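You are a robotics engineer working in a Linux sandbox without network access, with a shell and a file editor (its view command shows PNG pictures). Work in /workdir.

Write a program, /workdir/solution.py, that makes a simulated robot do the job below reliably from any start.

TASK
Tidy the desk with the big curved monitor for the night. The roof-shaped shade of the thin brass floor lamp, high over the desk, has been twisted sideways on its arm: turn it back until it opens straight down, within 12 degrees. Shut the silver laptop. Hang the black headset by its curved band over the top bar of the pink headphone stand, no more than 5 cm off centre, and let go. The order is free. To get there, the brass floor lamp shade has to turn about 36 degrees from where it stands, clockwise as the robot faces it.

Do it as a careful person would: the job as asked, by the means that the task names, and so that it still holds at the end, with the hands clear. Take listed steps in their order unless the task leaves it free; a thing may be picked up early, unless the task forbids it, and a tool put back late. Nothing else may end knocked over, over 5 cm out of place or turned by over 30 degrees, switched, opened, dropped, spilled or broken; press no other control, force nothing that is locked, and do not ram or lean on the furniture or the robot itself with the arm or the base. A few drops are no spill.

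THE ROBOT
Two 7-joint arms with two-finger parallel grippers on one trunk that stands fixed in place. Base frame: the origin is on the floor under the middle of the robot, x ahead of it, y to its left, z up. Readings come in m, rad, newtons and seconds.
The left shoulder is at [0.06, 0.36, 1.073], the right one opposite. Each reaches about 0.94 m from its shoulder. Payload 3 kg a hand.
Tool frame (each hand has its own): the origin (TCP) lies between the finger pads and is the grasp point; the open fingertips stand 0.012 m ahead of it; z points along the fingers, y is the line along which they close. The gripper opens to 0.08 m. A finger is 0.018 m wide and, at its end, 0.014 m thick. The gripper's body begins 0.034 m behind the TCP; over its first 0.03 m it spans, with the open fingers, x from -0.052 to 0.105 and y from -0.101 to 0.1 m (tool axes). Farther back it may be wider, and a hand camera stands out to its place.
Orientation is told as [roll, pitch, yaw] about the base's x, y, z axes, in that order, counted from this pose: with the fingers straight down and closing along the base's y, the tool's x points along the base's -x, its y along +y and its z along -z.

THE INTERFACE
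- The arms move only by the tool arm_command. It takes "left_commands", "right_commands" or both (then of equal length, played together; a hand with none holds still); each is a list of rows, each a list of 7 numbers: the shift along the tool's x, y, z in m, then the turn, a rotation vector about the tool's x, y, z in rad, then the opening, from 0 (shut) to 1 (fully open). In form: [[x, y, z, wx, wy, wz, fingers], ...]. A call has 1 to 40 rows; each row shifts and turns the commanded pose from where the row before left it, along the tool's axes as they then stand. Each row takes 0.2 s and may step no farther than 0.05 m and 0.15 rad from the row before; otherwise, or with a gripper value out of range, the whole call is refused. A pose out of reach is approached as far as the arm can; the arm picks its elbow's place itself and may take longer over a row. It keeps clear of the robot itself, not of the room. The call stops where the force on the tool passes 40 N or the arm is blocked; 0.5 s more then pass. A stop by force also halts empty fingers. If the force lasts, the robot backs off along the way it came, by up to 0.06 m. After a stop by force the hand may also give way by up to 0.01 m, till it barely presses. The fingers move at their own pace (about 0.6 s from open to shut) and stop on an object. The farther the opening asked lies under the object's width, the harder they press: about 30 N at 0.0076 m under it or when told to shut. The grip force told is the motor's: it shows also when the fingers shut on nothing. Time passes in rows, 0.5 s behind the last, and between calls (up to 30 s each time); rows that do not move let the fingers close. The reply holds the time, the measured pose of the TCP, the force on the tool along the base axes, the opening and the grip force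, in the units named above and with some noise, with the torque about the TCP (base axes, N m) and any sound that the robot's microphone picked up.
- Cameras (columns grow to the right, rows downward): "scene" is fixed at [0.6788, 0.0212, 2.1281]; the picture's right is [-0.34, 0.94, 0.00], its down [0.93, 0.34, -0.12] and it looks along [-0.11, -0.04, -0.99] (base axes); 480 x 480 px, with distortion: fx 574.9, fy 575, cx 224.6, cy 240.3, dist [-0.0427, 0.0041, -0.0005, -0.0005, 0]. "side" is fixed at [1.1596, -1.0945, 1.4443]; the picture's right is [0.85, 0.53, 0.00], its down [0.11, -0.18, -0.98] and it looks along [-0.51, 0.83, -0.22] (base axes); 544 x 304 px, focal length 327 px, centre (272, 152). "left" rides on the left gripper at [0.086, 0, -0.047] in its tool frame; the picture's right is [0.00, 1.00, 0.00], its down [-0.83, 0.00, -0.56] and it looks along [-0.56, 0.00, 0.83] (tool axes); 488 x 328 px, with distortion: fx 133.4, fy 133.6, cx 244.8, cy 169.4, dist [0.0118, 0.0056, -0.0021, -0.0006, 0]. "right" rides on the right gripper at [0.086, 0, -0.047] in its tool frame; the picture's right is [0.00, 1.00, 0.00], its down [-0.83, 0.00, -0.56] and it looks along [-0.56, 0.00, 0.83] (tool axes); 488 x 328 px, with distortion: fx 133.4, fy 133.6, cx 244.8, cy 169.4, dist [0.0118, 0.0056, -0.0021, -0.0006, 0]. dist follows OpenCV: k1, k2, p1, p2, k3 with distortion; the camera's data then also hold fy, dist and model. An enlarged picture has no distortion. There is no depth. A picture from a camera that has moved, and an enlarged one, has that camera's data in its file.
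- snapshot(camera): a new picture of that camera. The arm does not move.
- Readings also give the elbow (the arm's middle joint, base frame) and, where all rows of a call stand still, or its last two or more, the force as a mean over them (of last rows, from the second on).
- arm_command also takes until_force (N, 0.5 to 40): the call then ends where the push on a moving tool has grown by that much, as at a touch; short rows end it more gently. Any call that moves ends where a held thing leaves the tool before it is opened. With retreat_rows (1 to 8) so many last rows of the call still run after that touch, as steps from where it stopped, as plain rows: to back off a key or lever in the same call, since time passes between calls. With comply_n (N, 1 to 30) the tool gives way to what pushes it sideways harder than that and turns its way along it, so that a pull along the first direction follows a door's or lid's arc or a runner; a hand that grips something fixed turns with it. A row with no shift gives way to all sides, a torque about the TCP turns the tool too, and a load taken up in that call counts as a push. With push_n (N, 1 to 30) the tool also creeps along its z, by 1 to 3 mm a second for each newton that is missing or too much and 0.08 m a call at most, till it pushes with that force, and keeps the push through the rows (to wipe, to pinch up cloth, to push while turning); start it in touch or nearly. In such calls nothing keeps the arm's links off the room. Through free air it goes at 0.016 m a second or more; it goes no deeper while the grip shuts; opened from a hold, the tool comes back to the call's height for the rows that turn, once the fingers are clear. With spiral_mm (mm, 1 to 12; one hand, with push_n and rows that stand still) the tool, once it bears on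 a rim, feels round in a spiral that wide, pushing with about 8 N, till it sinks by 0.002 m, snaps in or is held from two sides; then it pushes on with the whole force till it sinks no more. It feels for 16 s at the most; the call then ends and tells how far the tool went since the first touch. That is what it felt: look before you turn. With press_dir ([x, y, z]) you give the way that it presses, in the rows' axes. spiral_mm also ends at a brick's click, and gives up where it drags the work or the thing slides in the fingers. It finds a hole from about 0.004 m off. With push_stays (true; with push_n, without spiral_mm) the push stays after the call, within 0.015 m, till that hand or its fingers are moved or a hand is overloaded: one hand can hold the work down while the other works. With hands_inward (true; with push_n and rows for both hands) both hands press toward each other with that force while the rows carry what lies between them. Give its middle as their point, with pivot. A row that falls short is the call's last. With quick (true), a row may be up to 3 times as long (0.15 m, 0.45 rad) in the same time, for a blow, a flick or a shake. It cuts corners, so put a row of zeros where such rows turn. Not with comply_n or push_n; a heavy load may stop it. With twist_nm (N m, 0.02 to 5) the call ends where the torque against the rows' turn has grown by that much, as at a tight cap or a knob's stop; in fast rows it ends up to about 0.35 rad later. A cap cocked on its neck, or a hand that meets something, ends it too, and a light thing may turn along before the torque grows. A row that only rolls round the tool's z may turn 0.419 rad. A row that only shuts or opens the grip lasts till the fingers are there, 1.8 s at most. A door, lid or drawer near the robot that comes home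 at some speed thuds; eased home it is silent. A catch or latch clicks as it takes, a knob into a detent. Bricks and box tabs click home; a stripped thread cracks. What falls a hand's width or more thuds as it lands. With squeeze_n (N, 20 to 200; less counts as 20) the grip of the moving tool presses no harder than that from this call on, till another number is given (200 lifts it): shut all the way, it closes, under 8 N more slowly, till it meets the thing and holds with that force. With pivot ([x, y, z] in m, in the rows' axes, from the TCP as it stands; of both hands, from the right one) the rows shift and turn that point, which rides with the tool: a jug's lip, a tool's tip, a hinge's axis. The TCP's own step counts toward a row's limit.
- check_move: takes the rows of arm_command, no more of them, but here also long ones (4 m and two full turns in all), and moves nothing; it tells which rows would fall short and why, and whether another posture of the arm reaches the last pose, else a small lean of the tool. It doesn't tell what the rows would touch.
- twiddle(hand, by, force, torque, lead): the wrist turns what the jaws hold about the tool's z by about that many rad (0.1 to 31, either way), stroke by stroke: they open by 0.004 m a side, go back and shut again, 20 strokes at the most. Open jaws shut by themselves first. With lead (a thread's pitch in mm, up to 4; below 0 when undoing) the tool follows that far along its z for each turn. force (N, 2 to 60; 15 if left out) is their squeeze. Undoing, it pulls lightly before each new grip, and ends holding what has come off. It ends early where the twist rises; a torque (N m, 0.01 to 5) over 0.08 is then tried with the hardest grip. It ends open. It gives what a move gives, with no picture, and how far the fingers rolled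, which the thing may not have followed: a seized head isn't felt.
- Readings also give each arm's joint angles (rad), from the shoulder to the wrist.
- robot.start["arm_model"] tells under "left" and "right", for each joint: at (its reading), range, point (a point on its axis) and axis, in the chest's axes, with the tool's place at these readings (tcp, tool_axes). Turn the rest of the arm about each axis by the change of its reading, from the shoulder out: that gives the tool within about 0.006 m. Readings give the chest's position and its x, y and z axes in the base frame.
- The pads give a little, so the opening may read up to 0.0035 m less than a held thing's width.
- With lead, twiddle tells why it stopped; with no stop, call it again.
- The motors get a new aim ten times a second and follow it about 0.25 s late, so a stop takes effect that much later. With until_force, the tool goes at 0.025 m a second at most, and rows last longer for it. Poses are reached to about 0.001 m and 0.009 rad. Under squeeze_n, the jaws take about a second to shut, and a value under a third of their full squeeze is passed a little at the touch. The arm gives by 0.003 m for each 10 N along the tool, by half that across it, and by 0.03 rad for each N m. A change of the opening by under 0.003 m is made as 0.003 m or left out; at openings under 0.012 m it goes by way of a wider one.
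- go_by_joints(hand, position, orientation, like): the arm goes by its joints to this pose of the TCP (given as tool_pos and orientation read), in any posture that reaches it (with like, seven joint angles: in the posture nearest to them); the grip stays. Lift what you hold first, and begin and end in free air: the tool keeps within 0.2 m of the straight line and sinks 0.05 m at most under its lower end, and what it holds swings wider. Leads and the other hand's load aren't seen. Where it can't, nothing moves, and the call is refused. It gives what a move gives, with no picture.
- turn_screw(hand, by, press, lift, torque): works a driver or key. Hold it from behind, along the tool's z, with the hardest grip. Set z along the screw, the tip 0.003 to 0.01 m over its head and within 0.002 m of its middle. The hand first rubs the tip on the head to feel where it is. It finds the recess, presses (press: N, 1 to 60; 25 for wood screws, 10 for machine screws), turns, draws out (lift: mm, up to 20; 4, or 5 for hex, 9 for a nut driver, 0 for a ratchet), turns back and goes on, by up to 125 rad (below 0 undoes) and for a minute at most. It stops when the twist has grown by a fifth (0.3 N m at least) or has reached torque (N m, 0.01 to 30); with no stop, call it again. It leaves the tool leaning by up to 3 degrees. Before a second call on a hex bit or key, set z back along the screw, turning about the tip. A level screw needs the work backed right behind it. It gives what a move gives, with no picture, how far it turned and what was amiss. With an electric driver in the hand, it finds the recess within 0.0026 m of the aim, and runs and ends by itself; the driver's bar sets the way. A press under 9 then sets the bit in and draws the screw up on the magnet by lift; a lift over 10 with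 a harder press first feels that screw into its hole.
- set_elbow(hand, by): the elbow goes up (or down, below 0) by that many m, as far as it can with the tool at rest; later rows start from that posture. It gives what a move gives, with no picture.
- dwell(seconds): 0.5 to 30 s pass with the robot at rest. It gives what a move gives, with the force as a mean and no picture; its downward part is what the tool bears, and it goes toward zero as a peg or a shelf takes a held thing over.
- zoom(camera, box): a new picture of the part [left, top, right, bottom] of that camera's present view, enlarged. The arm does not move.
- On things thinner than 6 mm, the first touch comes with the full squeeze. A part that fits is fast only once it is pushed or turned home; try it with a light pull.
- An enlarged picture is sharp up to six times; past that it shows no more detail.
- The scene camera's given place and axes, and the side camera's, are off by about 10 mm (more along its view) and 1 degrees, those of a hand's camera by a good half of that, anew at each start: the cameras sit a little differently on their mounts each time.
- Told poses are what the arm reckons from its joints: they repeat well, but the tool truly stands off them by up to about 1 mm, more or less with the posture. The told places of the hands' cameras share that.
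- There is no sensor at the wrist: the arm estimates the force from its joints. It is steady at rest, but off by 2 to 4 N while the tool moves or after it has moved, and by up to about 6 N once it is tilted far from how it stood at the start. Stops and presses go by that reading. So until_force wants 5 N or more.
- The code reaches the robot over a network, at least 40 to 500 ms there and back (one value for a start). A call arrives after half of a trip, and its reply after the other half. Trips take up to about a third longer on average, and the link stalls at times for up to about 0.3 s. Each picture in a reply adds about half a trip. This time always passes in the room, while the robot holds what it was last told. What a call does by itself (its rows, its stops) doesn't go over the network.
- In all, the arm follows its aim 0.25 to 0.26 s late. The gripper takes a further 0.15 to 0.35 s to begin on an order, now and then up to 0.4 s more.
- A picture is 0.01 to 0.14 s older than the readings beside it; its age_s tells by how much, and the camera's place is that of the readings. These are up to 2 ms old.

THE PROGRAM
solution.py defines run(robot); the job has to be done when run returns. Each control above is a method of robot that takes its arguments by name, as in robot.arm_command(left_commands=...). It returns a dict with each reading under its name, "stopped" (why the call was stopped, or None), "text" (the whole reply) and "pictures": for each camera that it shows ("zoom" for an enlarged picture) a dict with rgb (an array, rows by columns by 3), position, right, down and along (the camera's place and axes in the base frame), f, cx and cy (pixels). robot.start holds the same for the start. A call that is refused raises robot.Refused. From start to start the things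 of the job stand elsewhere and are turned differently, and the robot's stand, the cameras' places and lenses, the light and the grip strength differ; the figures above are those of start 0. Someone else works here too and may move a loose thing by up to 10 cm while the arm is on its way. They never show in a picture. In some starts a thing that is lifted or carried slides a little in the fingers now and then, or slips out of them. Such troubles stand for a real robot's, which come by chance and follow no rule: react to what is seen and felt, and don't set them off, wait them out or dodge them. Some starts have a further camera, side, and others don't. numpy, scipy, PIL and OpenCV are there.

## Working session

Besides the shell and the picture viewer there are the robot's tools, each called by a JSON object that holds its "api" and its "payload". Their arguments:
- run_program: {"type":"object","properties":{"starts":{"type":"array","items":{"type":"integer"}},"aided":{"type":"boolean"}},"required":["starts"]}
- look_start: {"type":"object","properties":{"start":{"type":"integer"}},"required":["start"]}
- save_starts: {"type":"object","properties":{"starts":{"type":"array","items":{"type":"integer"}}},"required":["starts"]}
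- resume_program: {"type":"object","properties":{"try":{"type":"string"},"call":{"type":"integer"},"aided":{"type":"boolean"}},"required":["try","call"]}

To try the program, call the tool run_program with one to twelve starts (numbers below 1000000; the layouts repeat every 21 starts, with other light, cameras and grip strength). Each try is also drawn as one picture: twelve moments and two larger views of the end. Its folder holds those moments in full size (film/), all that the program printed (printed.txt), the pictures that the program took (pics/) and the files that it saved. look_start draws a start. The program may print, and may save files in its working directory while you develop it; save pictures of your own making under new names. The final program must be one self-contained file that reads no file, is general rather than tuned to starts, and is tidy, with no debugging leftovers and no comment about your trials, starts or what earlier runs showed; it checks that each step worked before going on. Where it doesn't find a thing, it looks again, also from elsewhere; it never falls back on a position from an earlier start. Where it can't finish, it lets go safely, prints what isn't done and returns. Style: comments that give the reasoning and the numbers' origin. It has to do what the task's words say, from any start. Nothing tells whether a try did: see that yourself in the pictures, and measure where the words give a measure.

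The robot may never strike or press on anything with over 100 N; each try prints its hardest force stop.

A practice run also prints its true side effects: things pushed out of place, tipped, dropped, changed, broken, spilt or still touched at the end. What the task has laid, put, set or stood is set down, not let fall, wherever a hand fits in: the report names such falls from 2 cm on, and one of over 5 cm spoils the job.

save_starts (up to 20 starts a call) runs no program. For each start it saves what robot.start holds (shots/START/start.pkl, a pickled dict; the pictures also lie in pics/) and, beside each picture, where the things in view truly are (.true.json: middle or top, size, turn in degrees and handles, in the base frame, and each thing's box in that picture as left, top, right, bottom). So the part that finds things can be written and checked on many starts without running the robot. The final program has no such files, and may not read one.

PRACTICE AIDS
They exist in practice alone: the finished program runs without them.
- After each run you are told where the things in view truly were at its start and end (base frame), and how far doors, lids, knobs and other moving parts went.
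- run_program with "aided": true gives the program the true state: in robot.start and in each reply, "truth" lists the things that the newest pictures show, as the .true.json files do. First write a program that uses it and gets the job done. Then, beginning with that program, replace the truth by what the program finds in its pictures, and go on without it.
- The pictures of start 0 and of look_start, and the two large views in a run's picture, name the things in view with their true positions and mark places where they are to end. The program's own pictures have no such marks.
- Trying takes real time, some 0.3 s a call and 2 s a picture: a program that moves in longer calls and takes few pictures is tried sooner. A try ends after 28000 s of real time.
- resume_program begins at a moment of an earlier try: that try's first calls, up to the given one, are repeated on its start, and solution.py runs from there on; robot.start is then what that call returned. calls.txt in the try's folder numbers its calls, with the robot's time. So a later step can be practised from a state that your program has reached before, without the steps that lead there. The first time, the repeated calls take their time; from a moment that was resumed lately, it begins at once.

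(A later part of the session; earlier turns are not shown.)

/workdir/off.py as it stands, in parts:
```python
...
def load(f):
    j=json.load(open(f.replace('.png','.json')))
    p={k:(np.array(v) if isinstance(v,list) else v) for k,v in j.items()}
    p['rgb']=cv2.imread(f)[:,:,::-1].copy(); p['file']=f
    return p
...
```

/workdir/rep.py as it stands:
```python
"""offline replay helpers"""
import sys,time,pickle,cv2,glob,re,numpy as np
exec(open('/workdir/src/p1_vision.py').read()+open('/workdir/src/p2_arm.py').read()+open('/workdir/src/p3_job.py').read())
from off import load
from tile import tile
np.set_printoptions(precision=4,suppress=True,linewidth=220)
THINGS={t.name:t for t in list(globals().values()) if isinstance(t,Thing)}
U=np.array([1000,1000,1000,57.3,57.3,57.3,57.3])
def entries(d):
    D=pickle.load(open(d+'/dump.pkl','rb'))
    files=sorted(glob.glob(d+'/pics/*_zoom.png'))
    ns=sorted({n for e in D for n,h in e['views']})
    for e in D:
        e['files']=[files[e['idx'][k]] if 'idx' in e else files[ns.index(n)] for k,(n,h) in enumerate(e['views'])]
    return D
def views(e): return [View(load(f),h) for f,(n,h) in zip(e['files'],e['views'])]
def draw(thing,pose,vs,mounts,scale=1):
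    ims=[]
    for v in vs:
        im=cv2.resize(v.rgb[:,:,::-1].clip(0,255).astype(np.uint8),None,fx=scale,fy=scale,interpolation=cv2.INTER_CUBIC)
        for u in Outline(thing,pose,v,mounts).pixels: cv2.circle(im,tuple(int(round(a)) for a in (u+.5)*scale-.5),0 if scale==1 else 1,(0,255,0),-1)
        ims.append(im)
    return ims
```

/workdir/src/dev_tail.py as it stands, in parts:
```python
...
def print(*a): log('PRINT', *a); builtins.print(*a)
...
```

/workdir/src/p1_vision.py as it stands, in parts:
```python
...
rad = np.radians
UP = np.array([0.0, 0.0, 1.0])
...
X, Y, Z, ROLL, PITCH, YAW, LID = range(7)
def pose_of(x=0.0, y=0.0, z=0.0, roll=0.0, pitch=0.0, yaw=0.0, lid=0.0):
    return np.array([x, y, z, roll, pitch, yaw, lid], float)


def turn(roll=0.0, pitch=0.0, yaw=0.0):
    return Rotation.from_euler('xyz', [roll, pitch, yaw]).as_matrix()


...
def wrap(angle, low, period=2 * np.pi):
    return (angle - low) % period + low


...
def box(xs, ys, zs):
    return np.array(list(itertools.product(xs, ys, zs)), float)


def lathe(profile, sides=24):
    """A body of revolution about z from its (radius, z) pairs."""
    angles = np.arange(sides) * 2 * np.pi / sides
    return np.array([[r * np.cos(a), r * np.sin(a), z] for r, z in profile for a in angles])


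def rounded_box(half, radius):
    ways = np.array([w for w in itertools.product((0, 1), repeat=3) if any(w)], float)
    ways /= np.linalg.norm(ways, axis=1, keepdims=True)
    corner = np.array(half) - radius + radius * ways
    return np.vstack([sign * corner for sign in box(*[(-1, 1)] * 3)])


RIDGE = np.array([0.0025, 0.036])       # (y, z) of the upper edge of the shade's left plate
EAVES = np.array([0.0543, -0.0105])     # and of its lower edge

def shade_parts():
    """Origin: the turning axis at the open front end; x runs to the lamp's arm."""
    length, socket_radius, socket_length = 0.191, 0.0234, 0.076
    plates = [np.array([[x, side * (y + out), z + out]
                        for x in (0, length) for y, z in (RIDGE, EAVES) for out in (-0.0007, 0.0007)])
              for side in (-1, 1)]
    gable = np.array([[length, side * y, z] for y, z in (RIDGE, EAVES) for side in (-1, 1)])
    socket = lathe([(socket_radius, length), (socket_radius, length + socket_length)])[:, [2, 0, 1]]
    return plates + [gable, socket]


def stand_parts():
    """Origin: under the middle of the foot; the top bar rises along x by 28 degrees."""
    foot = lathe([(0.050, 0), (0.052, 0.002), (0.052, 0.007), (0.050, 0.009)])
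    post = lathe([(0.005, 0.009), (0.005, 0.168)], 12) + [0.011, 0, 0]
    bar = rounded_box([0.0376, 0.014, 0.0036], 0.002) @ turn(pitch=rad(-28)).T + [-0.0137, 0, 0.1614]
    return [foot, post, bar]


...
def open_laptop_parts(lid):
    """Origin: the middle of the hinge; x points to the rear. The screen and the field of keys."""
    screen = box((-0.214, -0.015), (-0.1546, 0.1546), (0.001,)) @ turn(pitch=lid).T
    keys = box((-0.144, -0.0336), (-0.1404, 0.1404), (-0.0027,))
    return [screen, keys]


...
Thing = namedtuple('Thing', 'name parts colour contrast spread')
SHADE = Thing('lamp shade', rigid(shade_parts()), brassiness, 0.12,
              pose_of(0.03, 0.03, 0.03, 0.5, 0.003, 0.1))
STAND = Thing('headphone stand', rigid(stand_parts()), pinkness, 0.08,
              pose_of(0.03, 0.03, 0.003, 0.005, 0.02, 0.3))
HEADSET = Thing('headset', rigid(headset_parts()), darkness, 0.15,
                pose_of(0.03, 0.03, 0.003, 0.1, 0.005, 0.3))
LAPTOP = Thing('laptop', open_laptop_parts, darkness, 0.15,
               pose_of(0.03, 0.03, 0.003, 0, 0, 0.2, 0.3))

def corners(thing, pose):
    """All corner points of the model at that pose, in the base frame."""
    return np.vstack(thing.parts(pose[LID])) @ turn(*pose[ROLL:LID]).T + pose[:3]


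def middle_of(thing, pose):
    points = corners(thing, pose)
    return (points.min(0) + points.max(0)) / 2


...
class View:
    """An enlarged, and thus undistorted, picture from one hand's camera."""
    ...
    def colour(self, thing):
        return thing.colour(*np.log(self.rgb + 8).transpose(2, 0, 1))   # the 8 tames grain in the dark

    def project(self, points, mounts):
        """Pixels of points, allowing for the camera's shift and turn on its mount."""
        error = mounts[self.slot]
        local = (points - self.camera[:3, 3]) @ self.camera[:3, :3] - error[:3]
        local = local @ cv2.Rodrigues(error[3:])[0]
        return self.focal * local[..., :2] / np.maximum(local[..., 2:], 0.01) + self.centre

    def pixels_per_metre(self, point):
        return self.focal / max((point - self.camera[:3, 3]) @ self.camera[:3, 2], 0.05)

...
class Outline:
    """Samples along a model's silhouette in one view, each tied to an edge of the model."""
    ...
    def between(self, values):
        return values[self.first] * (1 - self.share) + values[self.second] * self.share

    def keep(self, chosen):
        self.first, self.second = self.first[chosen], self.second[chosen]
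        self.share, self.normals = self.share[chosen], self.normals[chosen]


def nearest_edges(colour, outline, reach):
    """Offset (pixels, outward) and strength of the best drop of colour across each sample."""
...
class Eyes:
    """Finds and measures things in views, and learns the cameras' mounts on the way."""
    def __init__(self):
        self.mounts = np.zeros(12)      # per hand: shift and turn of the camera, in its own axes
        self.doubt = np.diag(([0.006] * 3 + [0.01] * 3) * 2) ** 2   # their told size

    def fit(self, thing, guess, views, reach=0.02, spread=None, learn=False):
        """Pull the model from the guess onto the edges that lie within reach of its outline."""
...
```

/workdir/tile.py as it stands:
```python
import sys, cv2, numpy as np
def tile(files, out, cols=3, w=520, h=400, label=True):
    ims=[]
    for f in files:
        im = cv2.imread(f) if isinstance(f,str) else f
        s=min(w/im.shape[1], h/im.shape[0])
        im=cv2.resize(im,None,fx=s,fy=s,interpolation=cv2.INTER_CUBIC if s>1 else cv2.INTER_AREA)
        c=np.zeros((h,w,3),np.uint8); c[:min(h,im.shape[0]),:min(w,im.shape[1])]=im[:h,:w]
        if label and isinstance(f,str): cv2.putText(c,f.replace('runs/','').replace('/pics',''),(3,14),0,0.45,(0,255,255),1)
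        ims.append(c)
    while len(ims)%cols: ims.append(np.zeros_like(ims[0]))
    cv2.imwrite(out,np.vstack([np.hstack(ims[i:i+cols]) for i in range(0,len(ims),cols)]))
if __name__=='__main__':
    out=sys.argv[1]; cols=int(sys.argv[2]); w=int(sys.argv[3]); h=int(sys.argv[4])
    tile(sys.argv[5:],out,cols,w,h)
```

{"api": "resume_program", "payload": {"try": "011_start20", "call": 29, "aided": true}}

```text
start 20: the program ran to its end; ended at 81 s after 20 calls; force stops 0; side effects: headset is still touched; picture: runs/013_start20/film.png
truly, at the start (base frame, m): brass floor lamp shade middle [0.661, 0.017, 1.32], turned to -36.0 degrees (shut -40.0, open 40.0); silver laptop lid middle [0.735, -0.292, 0.844], turned to 104.1 degrees (shut 0.0, open 130.0); headset middle [0.45, -0.01, 0.813], turned 180.0 degrees; headphone stand middle [0.478, 0.17, 0.812], turned -90.0 degrees
truly, at the end (base frame, m): brass floor lamp shade middle [0.661, 0.017, 1.32], turned to -36.0 degrees (shut -40.0, open 40.0); silver laptop lid middle [0.736, -0.292, 0.844], turned to 104.1 degrees (shut 0.0, open 130.0); headset middle [0.438, -0.081, 0.827], turned -90.0 degrees; headphone stand middle [0.478, 0.17, 0.812], turned -90.0 degrees; silver laptop middle [0.61, -0.225, 0.726], turned -118.0 degrees; desk calendar middle [0.65, 0.09, 0.79], turned -100.0 degrees; silver laptop power button middle [0.624, -0.401, 0.733], slid to -0.0 (shut 0.0, open 0.002); sticky note pad middle [0.45, 0.28, 0.724], turned -175.0 degrees
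truly, parts that move: brass floor lamp shade turns from -40 (shut) to 40 (open) degrees: -36 at the start, -36 to -36 on the way, -36 at the end; silver laptop lid turns from 0 (shut) to 130 (open) degrees: 104.1 at the start, 104.1 to 104.1 on the way, 104.1 at the end; silver laptop power button slides from 0 (shut) to 2 (open) mm: -0 at the start, -0 to -0 on the way, -0 at the end; mist diffuser lid turns from 0 (shut) to 100 (open) degrees: -0 at the start, -0 to -0 on the way, -0 at the end
```

```bash
cd /workdir && d=$(ls -d runs/* | tail -1); echo $d; cut -c1-250 $d/log.txt | grep -v "^    truth"
```

```text
runs/013_start20
[ 0.4395 -0.2089  0.7277]
  #1 L 9 {} t 52.1 [0.4396, -0.2094, 0.8337] [-0.0, -0.0, 1.0] F [-0.7, 1.7, -1.1] gap 0.0318 q [1.0, 0.7, -0.0, 1.7, 0.0, 0.8, 1.0] E [0.21, 0.14, 1.26]  
  #2 L 11 {'until_force': 8} t 56.6 [0.44, -0.2081, 0.7333] [-0.0, -0.0, 1.0] F [0.0, 0.6, 0.1] gap 0.0318 q [1.0, 0.9, -0.0, 1.6, 0.0, 0.6, 1.0] E [0.23, 0.11, 1.2]  
   T [0.438, -0.126, 0.748] 91.0 104 tool [ 0.44   -0.2081  0.7333] gap 0.0318
  #3 L 7 {'squeeze_n': 20} t 59.4 [0.44, -0.2081, 0.7334] [0.0, 0.0, 1.0] F [-0.9, 1.0, -0.3] gap 0.0168 q [1.0, 0.9, -0.0, 1.6, 0.0, 0.6, 1.0] E [0.23, 0.11, 1.2]  
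   T [0.439, -0.127, 0.748] 90.0 104 tool [ 0.44   -0.2081  0.7334] gap 0.0168
time: 59.4
left_tool_pos: [0.44, -0.2081, 0.7334]
left_orientation: [0.007, 0.0, 0.016]
left_contact_force: [-0.9, 1.0, -0.3]
left_mean force: [-0.29, 0.86, -0.24]
left_moment: [-0.26, 0.06, 0.25]
left_finger_gap: 0.0168
left_grasp_force: 19.1
left_joint angles: [0.988, 0.918, -0.007, 1.583, 0.005, 0.646, 0.997]
left_elbow: [0.226, 0.109, 1.2]
right_tool_pos: [0.3005, -0.4189, 1.3505]
right_orientation: [0.0, 0.0, 0.0]
right_contact_force: [0.2, 0.6, 0.4]
right_mean force: [0.24, 0.51, 0.35]
right_moment: [0.11, -0.15, -0.05]
right_finger_gap: 0.08
right_grasp_force: 0.0
right_joint angles: [0.319, -0.866, -0.243, 2.032, -0.199, 1.953, 0.086]
right_elbow: [-0.1128, -0.4382, 1.3391]
left joints allow a turn about the tool's z of: [5.236, -1.571]
chest position: [-0.0, 0.0001, 1.073]
chest axes: [[1.0, 0.0, 0.0], [0.0, 1.0, 0.0], [0.0, 0.0, 1.0]]
  #4 L 3 {} t 60.5 [0.4401, -0.1964, 0.756] [-0.0, -0.0, 1.0] F [0.0, 0.4, -3.1] gap 0.0166 q [1.0, 0.8, -0.0, 1.7, 0.0, 0.6, 1.0] E [0.22, 0.12, 1.22]  
   T [0.439, -0.113, 0.758] 90.0 94 tool [ 0.4401 -0.1964  0.756 ] gap 0.0166
  #5 L 3 {} t 61.7 [0.4395, -0.1853, 0.7777] [0.0, 0.0, 1.0] F [1.0, 1.1, -3.1] gap 0.0166 q [1.0, 0.8, -0.0, 1.7, 0.0, 0.6, 1.0] E [0.22, 0.13, 1.24]  
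   T [0.439, -0.102, 0.767] -91.0 84 tool [ 0.4395 -0.1853  0.7777] gap 0.0166
  #6 L 3 {} t 62.9 [0.4394, -0.1726, 0.7988] [0.0, 0.0, 1.0] F [0.8, 0.5, -1.8] gap 0.0166 q [1.0, 0.7, -0.0, 1.8, 0.0, 0.7, 1.0] E [0.21, 0.14, 1.26]  
   T [0.439, -0.092, 0.774] -90.0 74 tool [ 0.4394 -0.1726  0.7988] gap 0.0166
  #7 L 3 {} t 64.0 [0.44, -0.1613, 0.8217] [0.0, 0.0, 1.0] F [-0.3, 1.1, -2.7] gap 0.0166 q [0.9, 0.6, -0.0, 1.8, 0.0, 0.7, 1.0] E [0.21, 0.15, 1.28]  
   T [0.439, -0.086, 0.783] -90.0 63 tool [ 0.44   -0.1613  0.8217] gap 0.0166
  #8 L 3 {} t 65.2 [0.4393, -0.1493, 0.8443] [-0.0, 0.0, 1.0] F [-0.2, 0.7, -2.3] gap 0.0166 q [0.9, 0.6, -0.0, 1.9, 0.0, 0.7, 0.9] E [0.2, 0.17, 1.3]  
   T [0.438, -0.082, 0.792] -90.0 53 tool [ 0.4393 -0.1493  0.8443] gap 0.0166
  #9 L 3 {} t 66.4 [0.4389, -0.1366, 0.8652] [-0.0, 0.0, 1.0] F [0.3, 0.6, -4.4] gap 0.0163 q [0.9, 0.5, -0.0, 1.9, 0.0, 0.7, 0.9] E [0.2, 0.18, 1.31]  
   T [0.438, -0.081, 0.8] -90.0 42 tool [ 0.4389 -0.1366  0.8652] gap 0.0163
  #10 L 3 {} t 67.5 [0.4402, -0.1243, 0.8871] [0.0, 0.0, 1.0] F [-0.3, 0.7, -4.2] gap 0.0162 q [0.9, 0.4, -0.0, 2.0, 0.0, 0.7, 0.9] E [0.19, 0.2, 1.32]  
   T [0.438, -0.09, 0.806] -90.0 24 tool [ 0.4402 -0.1243  0.8871] gap 0.0162
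  #11 L 3 {} t 68.7 [0.4389, -0.1131, 0.9095] [-0.0, 0.0, 1.0] F [0.2, -0.1, -4.2] gap 0.016 q [0.9, 0.4, -0.0, 2.0, 0.0, 0.8, 0.9] E [0.18, 0.21, 1.34]  
   T [0.437, -0.08, 0.828] -90.0 23 tool [ 0.4389 -0.1131  0.9095] gap 0.016
  #12 L 10 {} t 71.3 [0.439, -0.1133, 0.9097] [-0.0, 0.0, 1.0] F [0.2, -0.1, -4.4] gap 0.016 q [0.9, 0.4, -0.0, 2.0, 0.0, 0.8, 0.9] E [0.18, 0.21, 1.34]  
   T [0.437, -0.08, 0.828] -90.0 23 tool [ 0.439  -0.1133  0.9097] gap 0.016
  #13 L 10 {} t 73.8 [0.4389, -0.1133, 0.9097] [-0.0, 0.0, 1.0] F [0.0, -0.1, -4.4] gap 0.016 q [0.9, 0.4, -0.0, 2.0, 0.0, 0.8, 0.9] E [0.18, 0.21, 1.34]  
   T [0.437, -0.08, 0.828] -90.0 23 tool [ 0.4389 -0.1133  0.9097] gap 0.016
  #14 L 10 {} t 76.4 [0.439, -0.1133, 0.9097] [-0.0, 0.0, 1.0] F [0.0, -0.1, -4.4] gap 0.016 q [0.9, 0.4, -0.0, 2.0, 0.0, 0.8, 0.9] E [0.18, 0.21, 1.34]  
   T [0.437, -0.08, 0.828] -90.0 23 tool [ 0.439  -0.1133  0.9097] gap 0.016
  #15 L 10 {} t 79.0 [0.439, -0.1133, 0.9097] [-0.0, 0.0, 1.0] F [0.0, -0.1, -4.4] gap 0.016 q [0.9, 0.4, -0.0, 2.0, 0.0, 0.8, 0.9] E [0.18, 0.21, 1.34]  
   T [0.437, -0.08, 0.828] -90.0 23 tool [ 0.439  -0.1133  0.9097] gap 0.016
  #16 R 11 {} t 81.3 [0.2442, -0.2695, 1.1391] [2.0, -29.0, 12.0] F [-0.3, -0.9, 0.2] gap 0.08 q [0.9, -1.7, -0.1, 3.0, -0.4, 1.4, 0.6] E [-0.15, -0.61, 1.11]  ['right hand out of reach, approached as far as the arm can: row 7 (row 7: joint 2, 4 at i
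    SHORT 0.1579 0.323
```

```bash
cd /workdir && cat > m3.py <<'EOF'
"""joint refit of model dimensions over many runs, poses tied to the truth"""
from rep import *
import rep
from scipy.linalg import solve
D0=dict(fr=.052,fh=.009,pr=.005,px=.011,bl=.0376,bw=.014,bt=.0036,bs=28*np.pi/180,bx=-.0137,bz=.1614,
        cr=.042,ct=.017,ce=.010,cx=.065,tr=.0077,bc=.0535,bwid=.0777,bh=.0827,
        ry=.0025,rz=.036,ey=.0543,ez=-.0105,L=.191,sr=.0234,sl=.076,x0=0.0,
        s0=.214,s1=.015,sw=.1546,sn=.001,k0=.144,k1=.0336,kw=.1404,kz=-.0027)
N=list(D0); d0=np.array(list(D0.values())); dsig=np.array([.05 if n=='bs' else .002 for n in N])
def parts(name,d,lid):
    p=dict(zip(N,d)); globals().update({'_'+k:v for k,v in p.items()})
    if name=='headphone stand':
        return [lathe([(_fr-.002,0),(_fr,.002),(_fr,_fh-.002),(_fr-.002,_fh)]),lathe([(_pr,_fh),(_pr,.168)],12)+[_px,0,0],rounded_box([_bl,_bw,_bt],.002)@turn(pitch=-_bs).T+[_bx,0,_bz]]
    if name=='headset':
        profile=[(_cr-_ce+_ce*np.cos(a),side*(_ct-_ce+_ce*np.sin(a))) for side in(-1,1) for a in np.linspace(0,np.pi/2,4)]
        cups=[lathe(profile)[:,[2,0,1]]+[side*_cx,0,0] for side in(-1,1)]; circle=lathe([(_tr,0)],12); rings=[]
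        for a in np.linspace(0,np.pi,13):
            m=np.array([_bwid*np.cos(a),0,_bc+_bh*np.sin(a)]); o=np.array([_bh*np.cos(a),0,_bwid*np.sin(a)])
            rings.append(m+circle[:,:1]*[0,1,0]+circle[:,1:2]*o/np.linalg.norm(o))
        rings=[rings[0]-.017*UP]+rings+[rings[-1]-.017*UP]
        return cups+[np.vstack(q) for q in zip(rings,rings[1:])]
    if name=='lamp shade':
        P=((_ry,_rz),(_ey,_ez))
        pl=[np.array([[x,s*(y+o),z+o] for x in(_x0,_L) for y,z in P for o in(-.0007,.0007)]) for s in(-1,1)]
        return pl+[np.array([[_L,s*y,z] for y,z in P for s in(-1,1)]),lathe([(_sr,_L),(_sr,_L+_sl)])[:,[2,0,1]]]
    return [box((-_s0,-_s1),(-_sw,_sw),(_sn,))@turn(pitch=lid).T,box((-_k0,-_k1),(-_kw,_kw),(_kz,))]
def thing_of(name,d): 
    cache={}
    def f(lid):
        if lid not in cache: cache[lid]=parts(name,d,lid)
        return cache[lid]
    return THINGS[name]._replace(parts=f)
runs=[]
for r in sorted(glob.glob('runs/009_*'))+glob.glob('runs/008_*')+glob.glob('runs/011_*'):
    items=[]; seen=set()
    for e in entries(r):
        if e['truth'] is None: continue
        t=e['truth'].copy(); 
        if e['name']=='headset':
            if '011' in r:
                t=e['pose'].copy(); t[Z]=.762; t[ROLL]=rad(104.6); t[PITCH]=0; sg=pose_of(.005,.005,.0003,.005,.002,.02)
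            else:
                if abs(t[Z]-.762)>.001: 
                    t=e['pose'].copy(); sg=pose_of(.005,.005,.005,.03,.03,.03)
                else:
                    t[YAW]=wrap(t[YAW]-e['pose'][YAW],-np.pi/2,np.pi)+e['pose'][YAW]; sg=pose_of(.0004,.0004,.0003,.003,.003,.006)
        elif e['name']=='lamp shade':
            if (e['name'],e['kind']) in seen: continue
            seen.add((e['name'],e['kind'])); sg=pose_of(.0004,.0004,.0004,.002,.001,.002)
        elif e['name']=='laptop': sg=pose_of(.0005,.0005,.0003,1e-5,1e-5,.003,.002)
        else: sg=pose_of(.0004,.0004,.0002,.001,.001,.006)
        vs=views(e); th=THINGS[e['name']]
        items.append(dict(name=e['name'],t=t,p=t.copy(),sg=np.maximum(sg,1e-6),vs=vs,cs=[v.colour(th) for v in vs]))
        for v in vs: del v.rgb
    runs.append(dict(r=r,items=items,m=np.zeros(12)))
d=d0.copy(); msig=np.array(([.006,.006,.01]+[.01]*3)*2)
for it,reach in enumerate((.02,.014,.01,.007,.005,.004,.003,.003,.002,.002,.002)):
    H=np.diag(1/dsig**2); g=(d0-d)/dsig**2; back=[]; allm=[]
    TH={n:thing_of(n,d) for n in THINGS}; free=it>=4
    THd={n:[thing_of(n,d+1e-5*a) for a in np.eye(len(d))] for n in THINGS}
    use={n:[k for k in range(len(d)) if free and np.abs(np.vstack(THd[n][k].parts(1.8))-np.vstack(TH[n].parts(1.8))).max()>0] for n in THINGS}
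    for R in runs:
        n=12+7*len(R['items']); A=np.zeros((n+len(d),)*2); b=np.zeros(n+len(d))
        A[:12,:12]+=np.diag(1/msig**2); b[:12]-=R['m']/msig**2
        for k,I in enumerate(R['items']):
            sl=np.arange(12+7*k,19+7*k); A[sl,sl]+=1/I['sg']**2; b[sl]+=(I['t']-I['p'])/I['sg']**2
            th=TH[I['name']]; st=np.r_[I['p'],R['m']]
            for v,c in zip(I['vs'],I['cs']):
                sc=v.pixels_per_metre(middle_of(th,I['p'])); rp=max(2.,reach*sc); o=Outline(th,I['p'],v,R['m'])
                off,s=nearest_edges(c,o,rp); f=s>th.contrast; E=(o.pixels+off[:,None]*o.normals)[f]; o.keep(f)
                if f.sum()<10: continue
                ms=lambda th,st:((o.between(v.project(corners(th,st[:7]),st[7:]))-E)*o.normals).sum(1)
                m=ms(th,st); J=np.zeros((n+len(d),len(m)))
                for j in range(19): 
                    if j>=7 and not v.slot.start<=j-7<v.slot.stop: continue
                    J[sl[j] if j<7 else j-7]=(ms(th,st+1e-5*np.eye(19)[j])-m)/1e-5
                for j in use[I['name']]: J[n+j]=(ms(THd[I['name']][j],st)-m)/1e-5
                w=min(1,40/len(m))/(max(.7,rp/4)**2+m**2); A+=J*w@J.T; b-=J*w@m; allm.append(np.median(np.abs(m)))
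        K=np.linalg.solve(A[:n,:n],np.c_[A[:n,n:],b[:n]]); H+=A[n:,n:]-A[n:,:n]@K[:,:-1]; g+=b[n:]-A[n:,:n]@K[:,-1]; back.append(K)
    dd=np.linalg.solve(H,g); d=d+dd
    for R,K in zip(runs,back):
        x=K[:,-1]-K[:,:-1]@dd; R['m']+=x[:12]
        for k,I in enumerate(R['items']): I['p']+=x[12+7*k:19+7*k]
    print(reach,np.mean(allm).round(3),flush=True)
print({n:(round(a*1000,1),round(b*1000,1)) for n,a,b in zip(N,d0,d)})
for R in runs: print(R['r'],(R['m']*1000).round(1))
pickle.dump({R['r']:R['m'] for R in runs},open('m3.pkl','wb'))
EOF
time python3 m3.py
```

```text
0.02 4.892
0.014 1.894
0.01 1.204
0.007 0.942
0.005 0.832
0.004 0.618
0.003 0.56
0.003 0.523
0.002 0.494
0.002 0.475
0.002 0.467
{'fr': (np.float64(52.0), np.float64(52.7)), 'fh': (np.float64(9.0), np.float64(9.9)), 'pr': (np.float64(5.0), np.float64(5.4)), 'px': (np.float64(11.0), np.float64(10.8)), 'bl': (np.float64(37.6), np.float64(37.7)), 'bw': (np.float64(14.0), np.float64(14.4)), 'bt': (np.float64(3.6), np.float64(3.5)), 'bs': (np.float64(488.7), np.float64(487.8)), 'bx': (np.float64(-13.7), np.float64(-13.1)), 'bz': (np.float64(161.4), np.float64(161.3)), 'cr': (np.float64(42.0), np.float64(41.7)), 'ct': (np.float64(17.0), np.float64(16.8)), 'ce': (np.float64(10.0), np.float64(9.8)), 'cx': (np.float64(65.0), np.float64(65.0)), 'tr': (np.float64(7.7), np.float64(7.5)), 'bc': (np.float64(53.5), np.float64(53.8)), 'bwid': (np.float64(77.7), np.float64(76.9)), 'bh': (np.float64(82.7), np.float64(81.0)), 'ry': (np.float64(2.5), np.float64(3.4)), 'rz': (np.float64(36.0), np.float64(35.8)), 'ey': (np.float64(54.3), np.float64(54.1)), 'ez': (np.float64(-10.5), np.float64(-10.1)), 'L': (np.float64(191.0), np.float64(192.0)), 'sr': (np.float64(23.4), np.float64(22.8)), 'sl': (np.float64(76.0), np.float64(74.5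)), 'x0': (np.float64(0.0), np.float64(1.0)), 's0': (np.float64(214.0), np.float64(213.1)), 's1': (np.float64(15.0), np.float64(14.1)), 'sw': (np.float64(154.6), np.float64(154.6)), 'sn': (np.float64(1.0), np.float64(0.7)), 'k0': (np.float64(144.0), np.float64(140.9)), 'k1': (np.float64(33.6), np.float64(34.4)), 'kw': (np.float64(140.4), np.float64(140.5)), 'kz': (np.float64(-2.7), np.float64(-2.8))}
runs/009_start20 [ 2.5  2.4  0.7 -0.7  6.2  6.   1.1 -7.1 -2.7 10.4 -7.3  3.5]
runs/009_start21 [  8.8   7.2  -1.8   5.2 -12.7   2.5   2.8  -1.4   2.2   8.6  -4.4   1.3]
runs/009_start22 [-1.1  6.9  0.8  4.8  1.3 -2.2  1.6  4.3  3.   5.4 -0.2 -2.1]
runs/009_start23 [ -1.6   2.6   0.1  10.1  -4.6 -10.5   3.8  -2.    4.5   4.7   2.7   2.7]
runs/009_start24 [ -0.   -2.3  13.   -1.7  -2.4 -10.8   1.9   0.   13.7  -4.1   5.2   3.9]
runs/009_start25 [ 1.6 -2.  -5.1 -4.8 -2.   5.   6.  -0.5 -0.7 13.2 -2.2  5.9]
runs/009_start26 [ 2.2 -4.4 14.8  7.4 -3.6 -5.9 -3.1  0.5  1.8  6.1 -1.7  3.9]
runs/009_start27 [-0.9  5.5 13.8 -3.2 -1.7 -0.8  1.  -1.5 -2.3  5.3 -9.  15.9]
runs/009_start28 [-0.5 -2.  -2.9  5.7 -8.4  3.9  2.4 -6.2  6.2  8.5 -2.3 -1.4]
runs/009_start29 [-0.   5.1 18.   8.8  4.5  5.2  0.9  1.1 -3.7  0.2 -3.7  2.9]
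runs/009_start30 [-0.9 -5.7  2.6 -3.9  6.6  2.1  2.9  4.1  0.9  5.5  8.8  2.7]
runs/009_start31 [-0.7  5.9 -2.2 -1.7  2.5  5.   1.7  2.4  4.2  6.2  7.2 -2.4]
runs/008_start3 [ 1.1  2.8 -6.9  7.3  1.2 -6.   0.9  7.5 -6.   9.1  2.1 11.6]
runs/011_start3 [ 3.4  0.5 -9.3 -2.6 -3.9 -4.5  0.2  3.7 -9.1 -2.3  3.7  1.4]
runs/011_start20 [ 2.8  4.4  0.8  2.7  8.1 -2.7 -1.5 -3.9 -3.   7.5 -0.4 -6.4]
real	0m17.708s
user	0m30.222s
sys	0m0.672s
```

```bash
cd /workdir && python3 - <<'EOF'
s=open('src/p1_vision.py').read()
s=s.replace("RIDGE = np.array([0.0025, 0.036]) ","RIDGE = np.array([0.0034, 0.0358])").replace("EAVES = np.array([0.0543, -0.0105])","EAVES = np.array([0.0541, -0.0101])")
s=s.replace("0.191, 0.0234, 0.076","0.191, 0.0228, 0.0745")
s=s.replace("lathe([(0.050, 0), (0.052, 0.002), (0.052, 0.007), (0.050, 0.009)])","lathe([(0.0507, 0), (0.0527, 0.002), (0.0527, 0.008), (0.0507, 0.010)])")
s=s.replace("lathe([(0.005, 0.009), (0.005, 0.168)], 12)","lathe([(0.0054, 0.010), (0.0054, 0.168)], 12)")
s=s.replace("rounded_box([0.0376, 0.014, 0.0036], 0.002) @ turn(pitch=rad(-28)).T + [-0.0137, 0, 0.1614]","rounded_box([0.0377, 0.0144, 0.0035], 0.002) @ turn(pitch=rad(-28)).T + [-0.0131, 0, 0.1614]")
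s=s.replace("box((-0.214, -0.015), (-0.1546, 0.1546), (0.001,))","box((-0.213, -0.014), (-0.1546, 0.1546), (0.0007,))").replace("box((-0.144, -0.0336), (-0.1404, 0.1404), (-0.0027,))","box((-0.141, -0.0344), (-0.1405, 0.1405), (-0.0028,))")
s=s.replace("np.diag(([0.006] * 3 + [0.01] * 3) * 2)","np.diag(([0.005, 0.005, 0.01] + [0.008] * 3) * 2)")
s=s.replace("pose_of(0.03, 0.03, 0.003, 0.005, 0.02, 0.3)","pose_of(0.03, 0.03, 0.001, 0.005, 0.005, 0.3)").replace("pose_of(0.03, 0.03, 0.003, 0.1, 0.005, 0.3)","pose_of(0.03, 0.03, 0.001, 0.1, 0.005, 0.3)").replace("pose_of(0.03, 0.03, 0.003, 0, 0, 0.2, 0.3)","pose_of(0.03, 0.03, 0.001, 0, 0, 0.2, 0.3)")
open('src/p1_vision.py','w').write(s)
EOF
cat > r1.py <<'EOF'
from rep import *
E={}
for r in sorted(glob.glob('runs/009_*'))+glob.glob('runs/008_*'):
    es=[e for e in entries(r) if e['kind']=='fit' and e['learn']]
    order=['headphone stand','headset','laptop','lamp shade']; eyes=Eyes(); seen=set()
    for e in sorted(es,key=lambda e:order.index(e['name'])):
        if e['name'] in seen or e['truth'] is None: continue
        seen.add(e['name']); th=THINGS[e['name']]; g=e['guess'].copy(); t=e['truth'].copy()
        if th is not SHADE: g[Z]=t[Z]
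        else: t[X]+=0.001
        if th is STAND: g[PITCH]=t[PITCH]
        f=eyes.fit(th,g,views(e),learn=True); er=f.pose-t; er[YAW]=wrap(er[YAW],-np.pi/2,np.pi)
        E.setdefault(e['name'],[]).append(np.r_[er*U,f.support.min(),f.support.mean()])
for k,v in E.items():
    v=np.array(v); print(k); print(' mean',v.mean(0).round(2)); print(' sd  ',v.std(0).round(2)); print(' max ',np.abs(v[:,:7]).max(0).round(1),v[:,7:].min(0).round(2))
print(np.array(E['lamp shade']).round(2))
EOF
time python3 r1.py
```

```text
headphone stand
 mean [ 2.38 -0.03 -0.25  0.05 -0.26  0.09  0.    0.89  0.92]
 sd   [0.75 0.79 0.38 0.09 0.07 0.25 0.   0.05 0.05]
 max  [3.7 1.6 0.8 0.2 0.4 0.4 0. ] [0.76 0.78]
headset
 mean [ 0.49 -0.3  -0.7   0.05 -0.07 -0.01  0.    0.92  0.94]
 sd   [0.73 0.73 0.52 0.09 0.07 0.38 0.   0.02 0.01]
 max  [1.6 2.1 2.3 0.2 0.2 0.8 0. ] [0.88 0.91]
laptop
 mean [ 0.47 -0.23  0.21 -0.    0.    0.18 -0.2   0.91  0.93]
 sd   [1.01 0.77 0.78 0.   0.   0.24 0.09 0.03 0.02]
 max  [1.9 1.9 1.7 0.  0.  0.5 0.4] [0.85 0.89]
lamp shade
 mean [ 0.33 -0.47 -0.08 -0.15 -0.04 -0.17  0.    0.62  0.72]
 sd   [0.35 1.12 0.55 0.19 0.08 0.22 0.   0.02 0.04]
 max  [1.1 2.8 0.8 0.5 0.2 0.6 0. ] [0.57 0.67]
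[[ 0.7  -2.82 -0.45  0.06 -0.01 -0.58  0.    0.64  0.74]
 [-0.02  1.35  0.72 -0.49 -0.11 -0.21  0.    0.57  0.67]
 [ 0.29 -1.34 -0.63 -0.17  0.05 -0.04  0.    0.61  0.7 ]
 [ 0.35 -0.2  -0.08 -0.09 -0.1  -0.12  0.    0.66  0.72]
 [-0.07 -0.37 -0.7   0.09  0.11 -0.05  0.    0.63  0.69]
 [-0.27 -1.61  0.72 -0.2  -0.1  -0.25  0.    0.63  0.72]
 [ 0.33  0.12  0.43 -0.14 -0.13 -0.16  0.    0.64  0.73]
 [ 1.08 -0.81  0.21 -0.33 -0.15 -0.18  0.    0.61  0.74]
 [ 0.34 -0.5  -0.71 -0.05  0.01  0.15  0.    0.64  0.73]
 [ 0.5   0.55 -0.29 -0.14 -0.13 -0.22  0.    0.6   0.69]
 [ 0.47  0.94  0.79 -0.05 -0.05 -0.59  0.    0.62  0.78]
 [ 0.02  0.24 -0.51  0.06  0.05 -0.16  0.    0.6   0.7 ]
 [ 0.63 -1.68 -0.47 -0.5   0.03  0.23  0.    0.62  0.81]]
real	0m7.754s
user	0m7.729s
sys	0m0.224s
```

```bash
cd /workdir && cat > v2.py <<'EOF'
from rep import *
M=pickle.load(open('m3.pkl','rb'))
ims=[]
def grey(r,g,b): return b-r
LIDT=Thing('lid',lambda lid:[box((-0.221,0.002),(-0.160,0.160),(0.0,0.006))@turn(pitch=lid).T],grey,0.08,pose_of(.01,.01,.001,0,0,.05,.1))
for r in sorted(glob.glob('runs/009_*'))[:6]:
    t=[e for e in entries(r) if e['name']=='laptop'][-1]['truth'].copy(); t[LID]=0
    vs=[View(load(f),'right') for f in sorted(glob.glob(r+'/pics/*_zoom.png'))[-2:]]
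    ims+=draw(LIDT,t,vs,M[r],1)
    c=vs[0].colour(LIDT); ims.append(cv2.cvtColor(((c+.6)*220).clip(0,255).astype(np.uint8),cv2.COLOR_GRAY2BGR))
tile(ims,'view/a.png',6,320,260)
EOF
python3 v2.py; grep -h -B1 -A3 "push_n': 27" runs/009_start2[1-4]/log.txt | cut -c1-130
```

```text
  #69 R 17 {} t 137.2 [0.5905, -0.1383, 0.771] [0.0, -0.0, 63.0] F [-1.7, 0.8, 4.7] gap 0.0 q [0.7, 0.6, -0.3, 2.1, 0.4, 0.5, -1.0
  #70 R 6 {'push_n': 27} t 138.8 [0.5897, -0.1379, 0.754] [0.0, -0.0, 62.0] F [-0.7, -1.7, 0.6] gap 0.0099 q [0.7, 0.7, -0.3, 2.1,
  #71 R 6 {'push_n': 27} t 140.5 [0.5902, -0.1383, 0.7537] [0.0, -0.0, 62.0] F [-10.7, -5.2, 26.2] gap 0.0 q [0.7, 0.7, -0.3, 2.1,
  #72 R 4 {} t 141.9 [0.5899, -0.1381, 0.8619] [0.0, -0.0, 62.0] F [-0.9, -1.1, -0.9] gap 0.0 q [0.8, 0.4, -0.4, 2.1, 0.3, 0.6, -0
    SHORT 0.0118 0.003
  #73 R 6 {} t 143.6 [0.5663, -0.2523, 1.062] [0.0, -6.0, 40.0] F [-1.4, -0.9, -0.3] gap 0.08 q [0.7, -0.1, -0.5, 2.3, -0.0, 0.9, 
--
  #88 R 17 {} t 166.0 [0.5432, -0.1873, 0.7706] [0.0, -0.0, 62.0] F [-2.8, 3.2, 6.1] gap 0.0 q [0.9, 0.6, -0.5, 2.3, 0.7, 0.4, -1.
  #89 R 6 {'push_n': 27} t 167.6 [0.5432, -0.1871, 0.7542] [0.0, -0.0, 62.0] F [-0.5, -0.7, -0.8] gap 0.0 q [0.9, 0.6, -0.5, 2.3, 
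  #90 R 6 {'push_n': 27} t 169.5 [0.5434, -0.1872, 0.754] [-0.0, -0.0, 62.0] F [-9.1, -3.3, 25.7] gap 0.0001 q [0.9, 0.6, -0.5, 2.
  #91 R 4 {} t 170.9 [0.5428, -0.1878, 0.8636] [0.0, -0.0, 62.0] F [0.3, -0.1, -1.4] gap 0.0 q [1.1, 0.3, -0.7, 2.3, 0.4, 0.6, -1.
    SHORT 0.0104 0.003
  #92 R 6 {} t 172.7 [0.5175, -0.3021, 1.0615] [0.0, -6.0, 40.0] F [0.9, -0.4, -1.1] gap 0.0799 q [1.0, -0.4, -0.8, 2.4, -0.3, 0.9
--
  #88 R 17 {} t 180.7 [0.5399, -0.1866, 0.7689] [0.0, 0.0, 62.0] F [-2.4, 2.4, 2.1] gap 0.0 q [0.9, 0.6, -0.5, 2.3, 0.7, 0.4, -1.2
  #89 R 6 {'push_n': 27} t 182.7 [0.5396, -0.1867, 0.7541] [0.0, 0.0, 62.0] F [-10.5, 1.6, 25.8] gap 0.0 q [0.9, 0.6, -0.5, 2.3, 0
  #90 R 6 {'push_n': 27} t 184.6 [0.5396, -0.1867, 0.7541] [0.0, 0.0, 62.0] F [-10.5, 1.6, 25.9] gap 0.0 q [0.9, 0.6, -0.5, 2.3, 0
  #91 R 3 {} t 186.0 [0.5403, -0.1879, 0.864] [0.0, -0.0, 62.0] F [-0.2, -1.0, -1.1] gap 0.0 q [1.1, 0.3, -0.7, 2.4, 0.4, 0.6, -1.
    SHORT 0.0102 0.002
  #92 R 6 {} t 188.7 [0.5172, -0.2981, 1.0615] [-0.0, -6.0, 40.0] F [-1.3, -2.2, -2.0] gap 0.0801 q [1.0, -0.4, -0.8, 2.4, -0.3, 0
--
  #88 R 17 {} t 172.9 [0.4917, -0.2376, 0.7698] [0.0, 0.0, 62.0] F [-3.4, -0.1, 4.4] gap 0.0 q [2.5, -0.6, -2.4, 2.4, -1.0, 0.4, -
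  #89 R 6 {'push_n': 27} t 174.7 [0.4912, -0.2374, 0.7539] [0.0, 0.0, 62.0] F [-9.1, -2.9, 24.4] gap 0.0 q [2.6, -0.6, -2.4, 2.4, 
  #90 R 6 {'push_n': 27} t 176.6 [0.4912, -0.2374, 0.7539] [0.0, 0.0, 62.0] F [-9.7, -3.1, 27.1] gap 0.0 q [2.6, -0.6, -2.4, 2.4, 
  #91 R 3 {} t 177.9 [0.4927, -0.2399, 0.8641] [0.0, -0.0, 62.0] F [-2.2, 0.3, 0.3] gap 0.0 q [2.1, -0.4, -1.9, 2.5, -0.7, 0.6, -0
    SHORT 0.0102 0.003
  #92 R 6 {} t 179.8 [0.4654, -0.3506, 1.0622] [0.0, -6.0, 40.0] F [-0.5, 0.4, -0.3] gap 0.0795 q [1.0, -0.8, -0.9, 2.6, -0.6, 1.1
```

View /workdir/view/a.png

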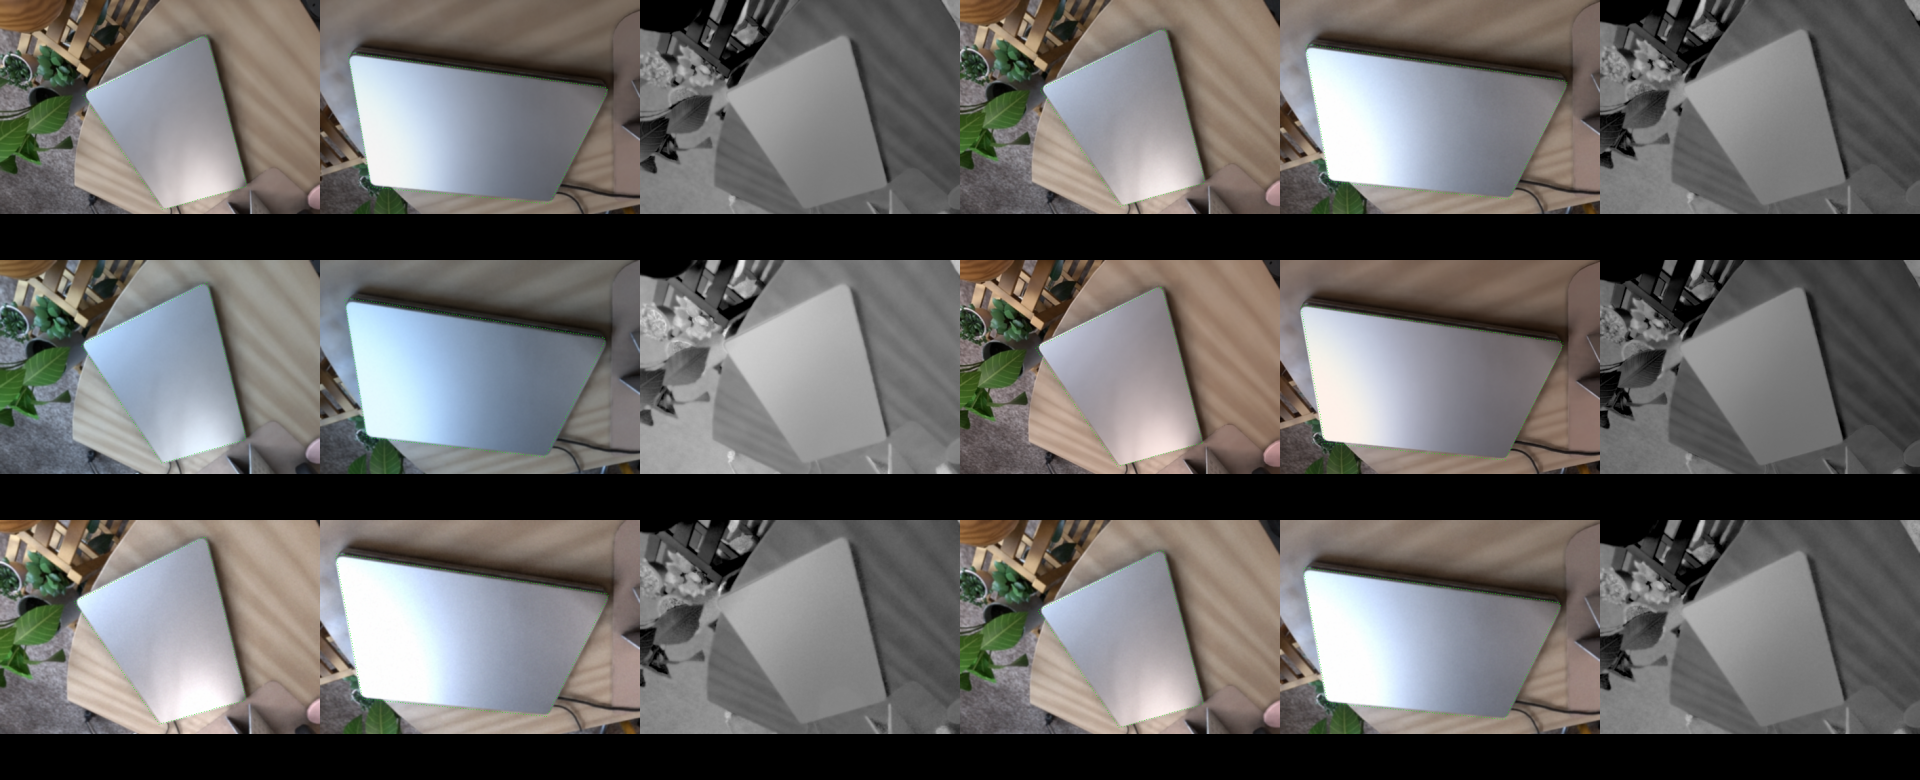

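```bash
cd /workdir && cat > v2.py <<'EOF'
from rep import *
M=pickle.load(open('m3.pkl','rb'))
for name,col,con in (('b-r',lambda r,g,b:b-r,.08),('mix',lambda r,g,b:b-r+0.5*g,.1)):
  for dims in ((-0.2205,0.001,0.1595),(-0.219,0.002,0.1595)):
    LIDT=Thing('lid',lambda lid:[box(dims[:2],(-dims[2],dims[2]),(0.0055,))@turn(pitch=lid).T],col,con,pose_of(.02,.02,.001,0,0,.1,.3))
    E=[]
    for r in sorted(glob.glob('runs/009_*')):
        t=[e for e in entries(r) if e['name']=='laptop'][-1]['truth'].copy(); t[LID]=0
        vs=[View(load(f),'right') for f in sorted(glob.glob(r+'/pics/*_zoom.png'))[-2:]]
        ey=Eyes(); ey.mounts=M[r]; ey.doubt=np.diag(([.0007]*3+[.002]*3)*2)**2
        f=ey.fit(LIDT,t+pose_of(.005,-.005,lid=rad(3)),vs); E.append(np.r_[(f.pose-t)*U,f.support])
    E=np.array(E); print(name,dims); print(E.mean(0).round(2)); print(E.std(0).round(2), E[:,7:].min(0))
EOF
python3 v2.py
```

```text
b-r (-0.2205, 0.001, 0.1595)
[-1.84  0.04  1.34  0.   -0.    0.15  1.06  0.67  0.61]
[1.28 0.96 0.51 0.   0.   0.09 0.22 0.08 0.07] [0.5588 0.4741]
b-r (-0.219, 0.002, 0.1595)
[-3.21  0.82  1.74  0.   -0.    0.16  0.97  0.67  0.61]
[1.15 0.96 0.51 0.   0.   0.1  0.21 0.08 0.07] [0.5588 0.4741]
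mix (-0.2205, 0.001, 0.1595)
[-1.6   0.51  1.1   0.   -0.    0.33  1.04  0.88  0.8 ]
[0.96 0.39 0.41 0.   0.   0.1  0.14 0.03 0.06] [0.835  0.6569]
mix (-0.219, 0.002, 0.1595)
[-2.85  1.19  1.45  0.   -0.    0.3   0.89  0.89  0.82]
[0.96 0.41 0.43 0.   0.   0.1  0.15 0.03 0.04] [0.8522 0.7368]
```

```bash
cd /workdir && cat > v2.py <<'EOF'
from rep import *
M=pickle.load(open('m3.pkl','rb'))
col=lambda r,g,b:b-r+0.5*g
data=[]
for r in sorted(glob.glob('runs/009_*')):
    t=[e for e in entries(r) if e['name']=='laptop'][-1]['truth'].copy(); t[LID]=0
    data.append((r,t,[View(load(f),'right') for f in sorted(glob.glob(r+'/pics/*_zoom.png'))[-2:]]))
for dims in ((-0.222,0.0,0.160,.0065),(-0.222,0.0,0.161,.0065),(-0.223,0.0,0.161,.0065),(-0.222,-0.001,0.1605,.0075),(-0.223,-0.001,0.1615,.0055)):
    LIDT=Thing('lid',lambda lid:[box(dims[:2],(-dims[2],dims[2]),(dims[3],))@turn(pitch=lid).T],col,.1,pose_of(.02,.02,.001,0,0,.1,.3))
    E=[]
    for r,t,vs in data:
        ey=Eyes(); ey.mounts=M[r]; ey.doubt=np.diag(([.0007]*3+[.002]*3)*2)**2
        f=ey.fit(LIDT,t+pose_of(.005,-.005,lid=rad(3)),vs); E.append(np.r_[(f.pose-t)*U,f.support])
    E=np.array(E); print(dims); print(E.mean(0).round(2)); print(E.std(0).round(2), E[:,7:].min(0))
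EOF
python3 v2.py; python3 - <<'EOF'
import json,glob
for f in sorted(glob.glob('/workdir/shots/*/pics/000_scene.true.json'),key=lambda f:int(f.split('/')[3])):
    T={t['name']:t for t in json.load(open(f))['things']}
    h,s=T['headset'],T['headphone stand']
    print(f.split('/')[3], s['centre'][:2], round(h['centre'][0]-s['centre'][0],3), round(h['centre'][1]-s['centre'][1],3), h['yaw'])
EOF
```

```text
(-0.222, 0.0, 0.16, 0.0065)
[-0.24  0.12  0.17  0.   -0.    0.32  0.97  0.88  0.82]
[1.17 0.39 0.42 0.   0.   0.12 0.11 0.03 0.03] [0.8252 0.7343]
(-0.222, 0.0, 0.161, 0.0065)
[-0.53  0.24 -0.26  0.   -0.    0.19  0.56  0.9   0.82]
[1.2  0.43 0.39 0.   0.   0.11 0.13 0.02 0.03] [0.8571 0.7552]
(-0.223, 0.0, 0.161, 0.0065)
[ 0.26 -0.09 -0.85  0.   -0.    0.23  0.82  0.89  0.81]
[1.18 0.41 0.36 0.   0.   0.11 0.11 0.03 0.03] [0.8473 0.7413]
(-0.222, -0.001, 0.1605, 0.0075)
[-0.29  0.13  0.07  0.   -0.    0.19  0.45  0.9   0.82]
[1.18 0.45 0.42 0.   0.   0.11 0.15 0.02 0.03] [0.8621 0.7622]
(-0.223, -0.001, 0.1615, 0.0055)
[ 0.21 -0.23  0.02 -0.   -0.    0.14  0.4   0.9   0.81]
[1.2  0.44 0.4  0.   0.   0.11 0.13 0.02 0.04] [0.8522 0.7517]
0 [0.528, 0.22] -0.111 -0.172 -9.0
1 [0.478, 0.17] -0.071 -0.143 90.0
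2 [0.478, 0.17] -0.108 -0.216 0.0
3 [0.428, 0.12] -0.111 -0.174 175.0
4 [0.528, 0.12] -0.078 -0.135 -86.0
5 [0.528, 0.22] -0.068 -0.128 -94.0
6 [0.478, 0.17] -0.083 -0.122 89.0
7 [0.428, 0.07] -0.073 -0.121 84.0
8 [0.478, 0.07] -0.119 -0.248 178.0
9 [0.478, 0.12] -0.063 -0.121 93.0
10 [0.428, 0.12] -0.116 -0.176 -5.0
11 [0.478, 0.17] -0.089 -0.118 97.0
12 [0.428, 0.12] -0.115 -0.266 -1.0
13 [0.428, 0.12] -0.111 -0.221 -177.0
14 [0.528, 0.22] -0.104 -0.157 -4.0
15 [0.528, 0.17] -0.028 -0.18 -180.0
16 [0.478, 0.17] -0.028 -0.18 180.0
17 [0.528, 0.17] -0.028 -0.18 180.0
18 [0.478, 0.17] -0.028 -0.18 180.0
19 [0.478, 0.17] -0.028 -0.18 180.0
```

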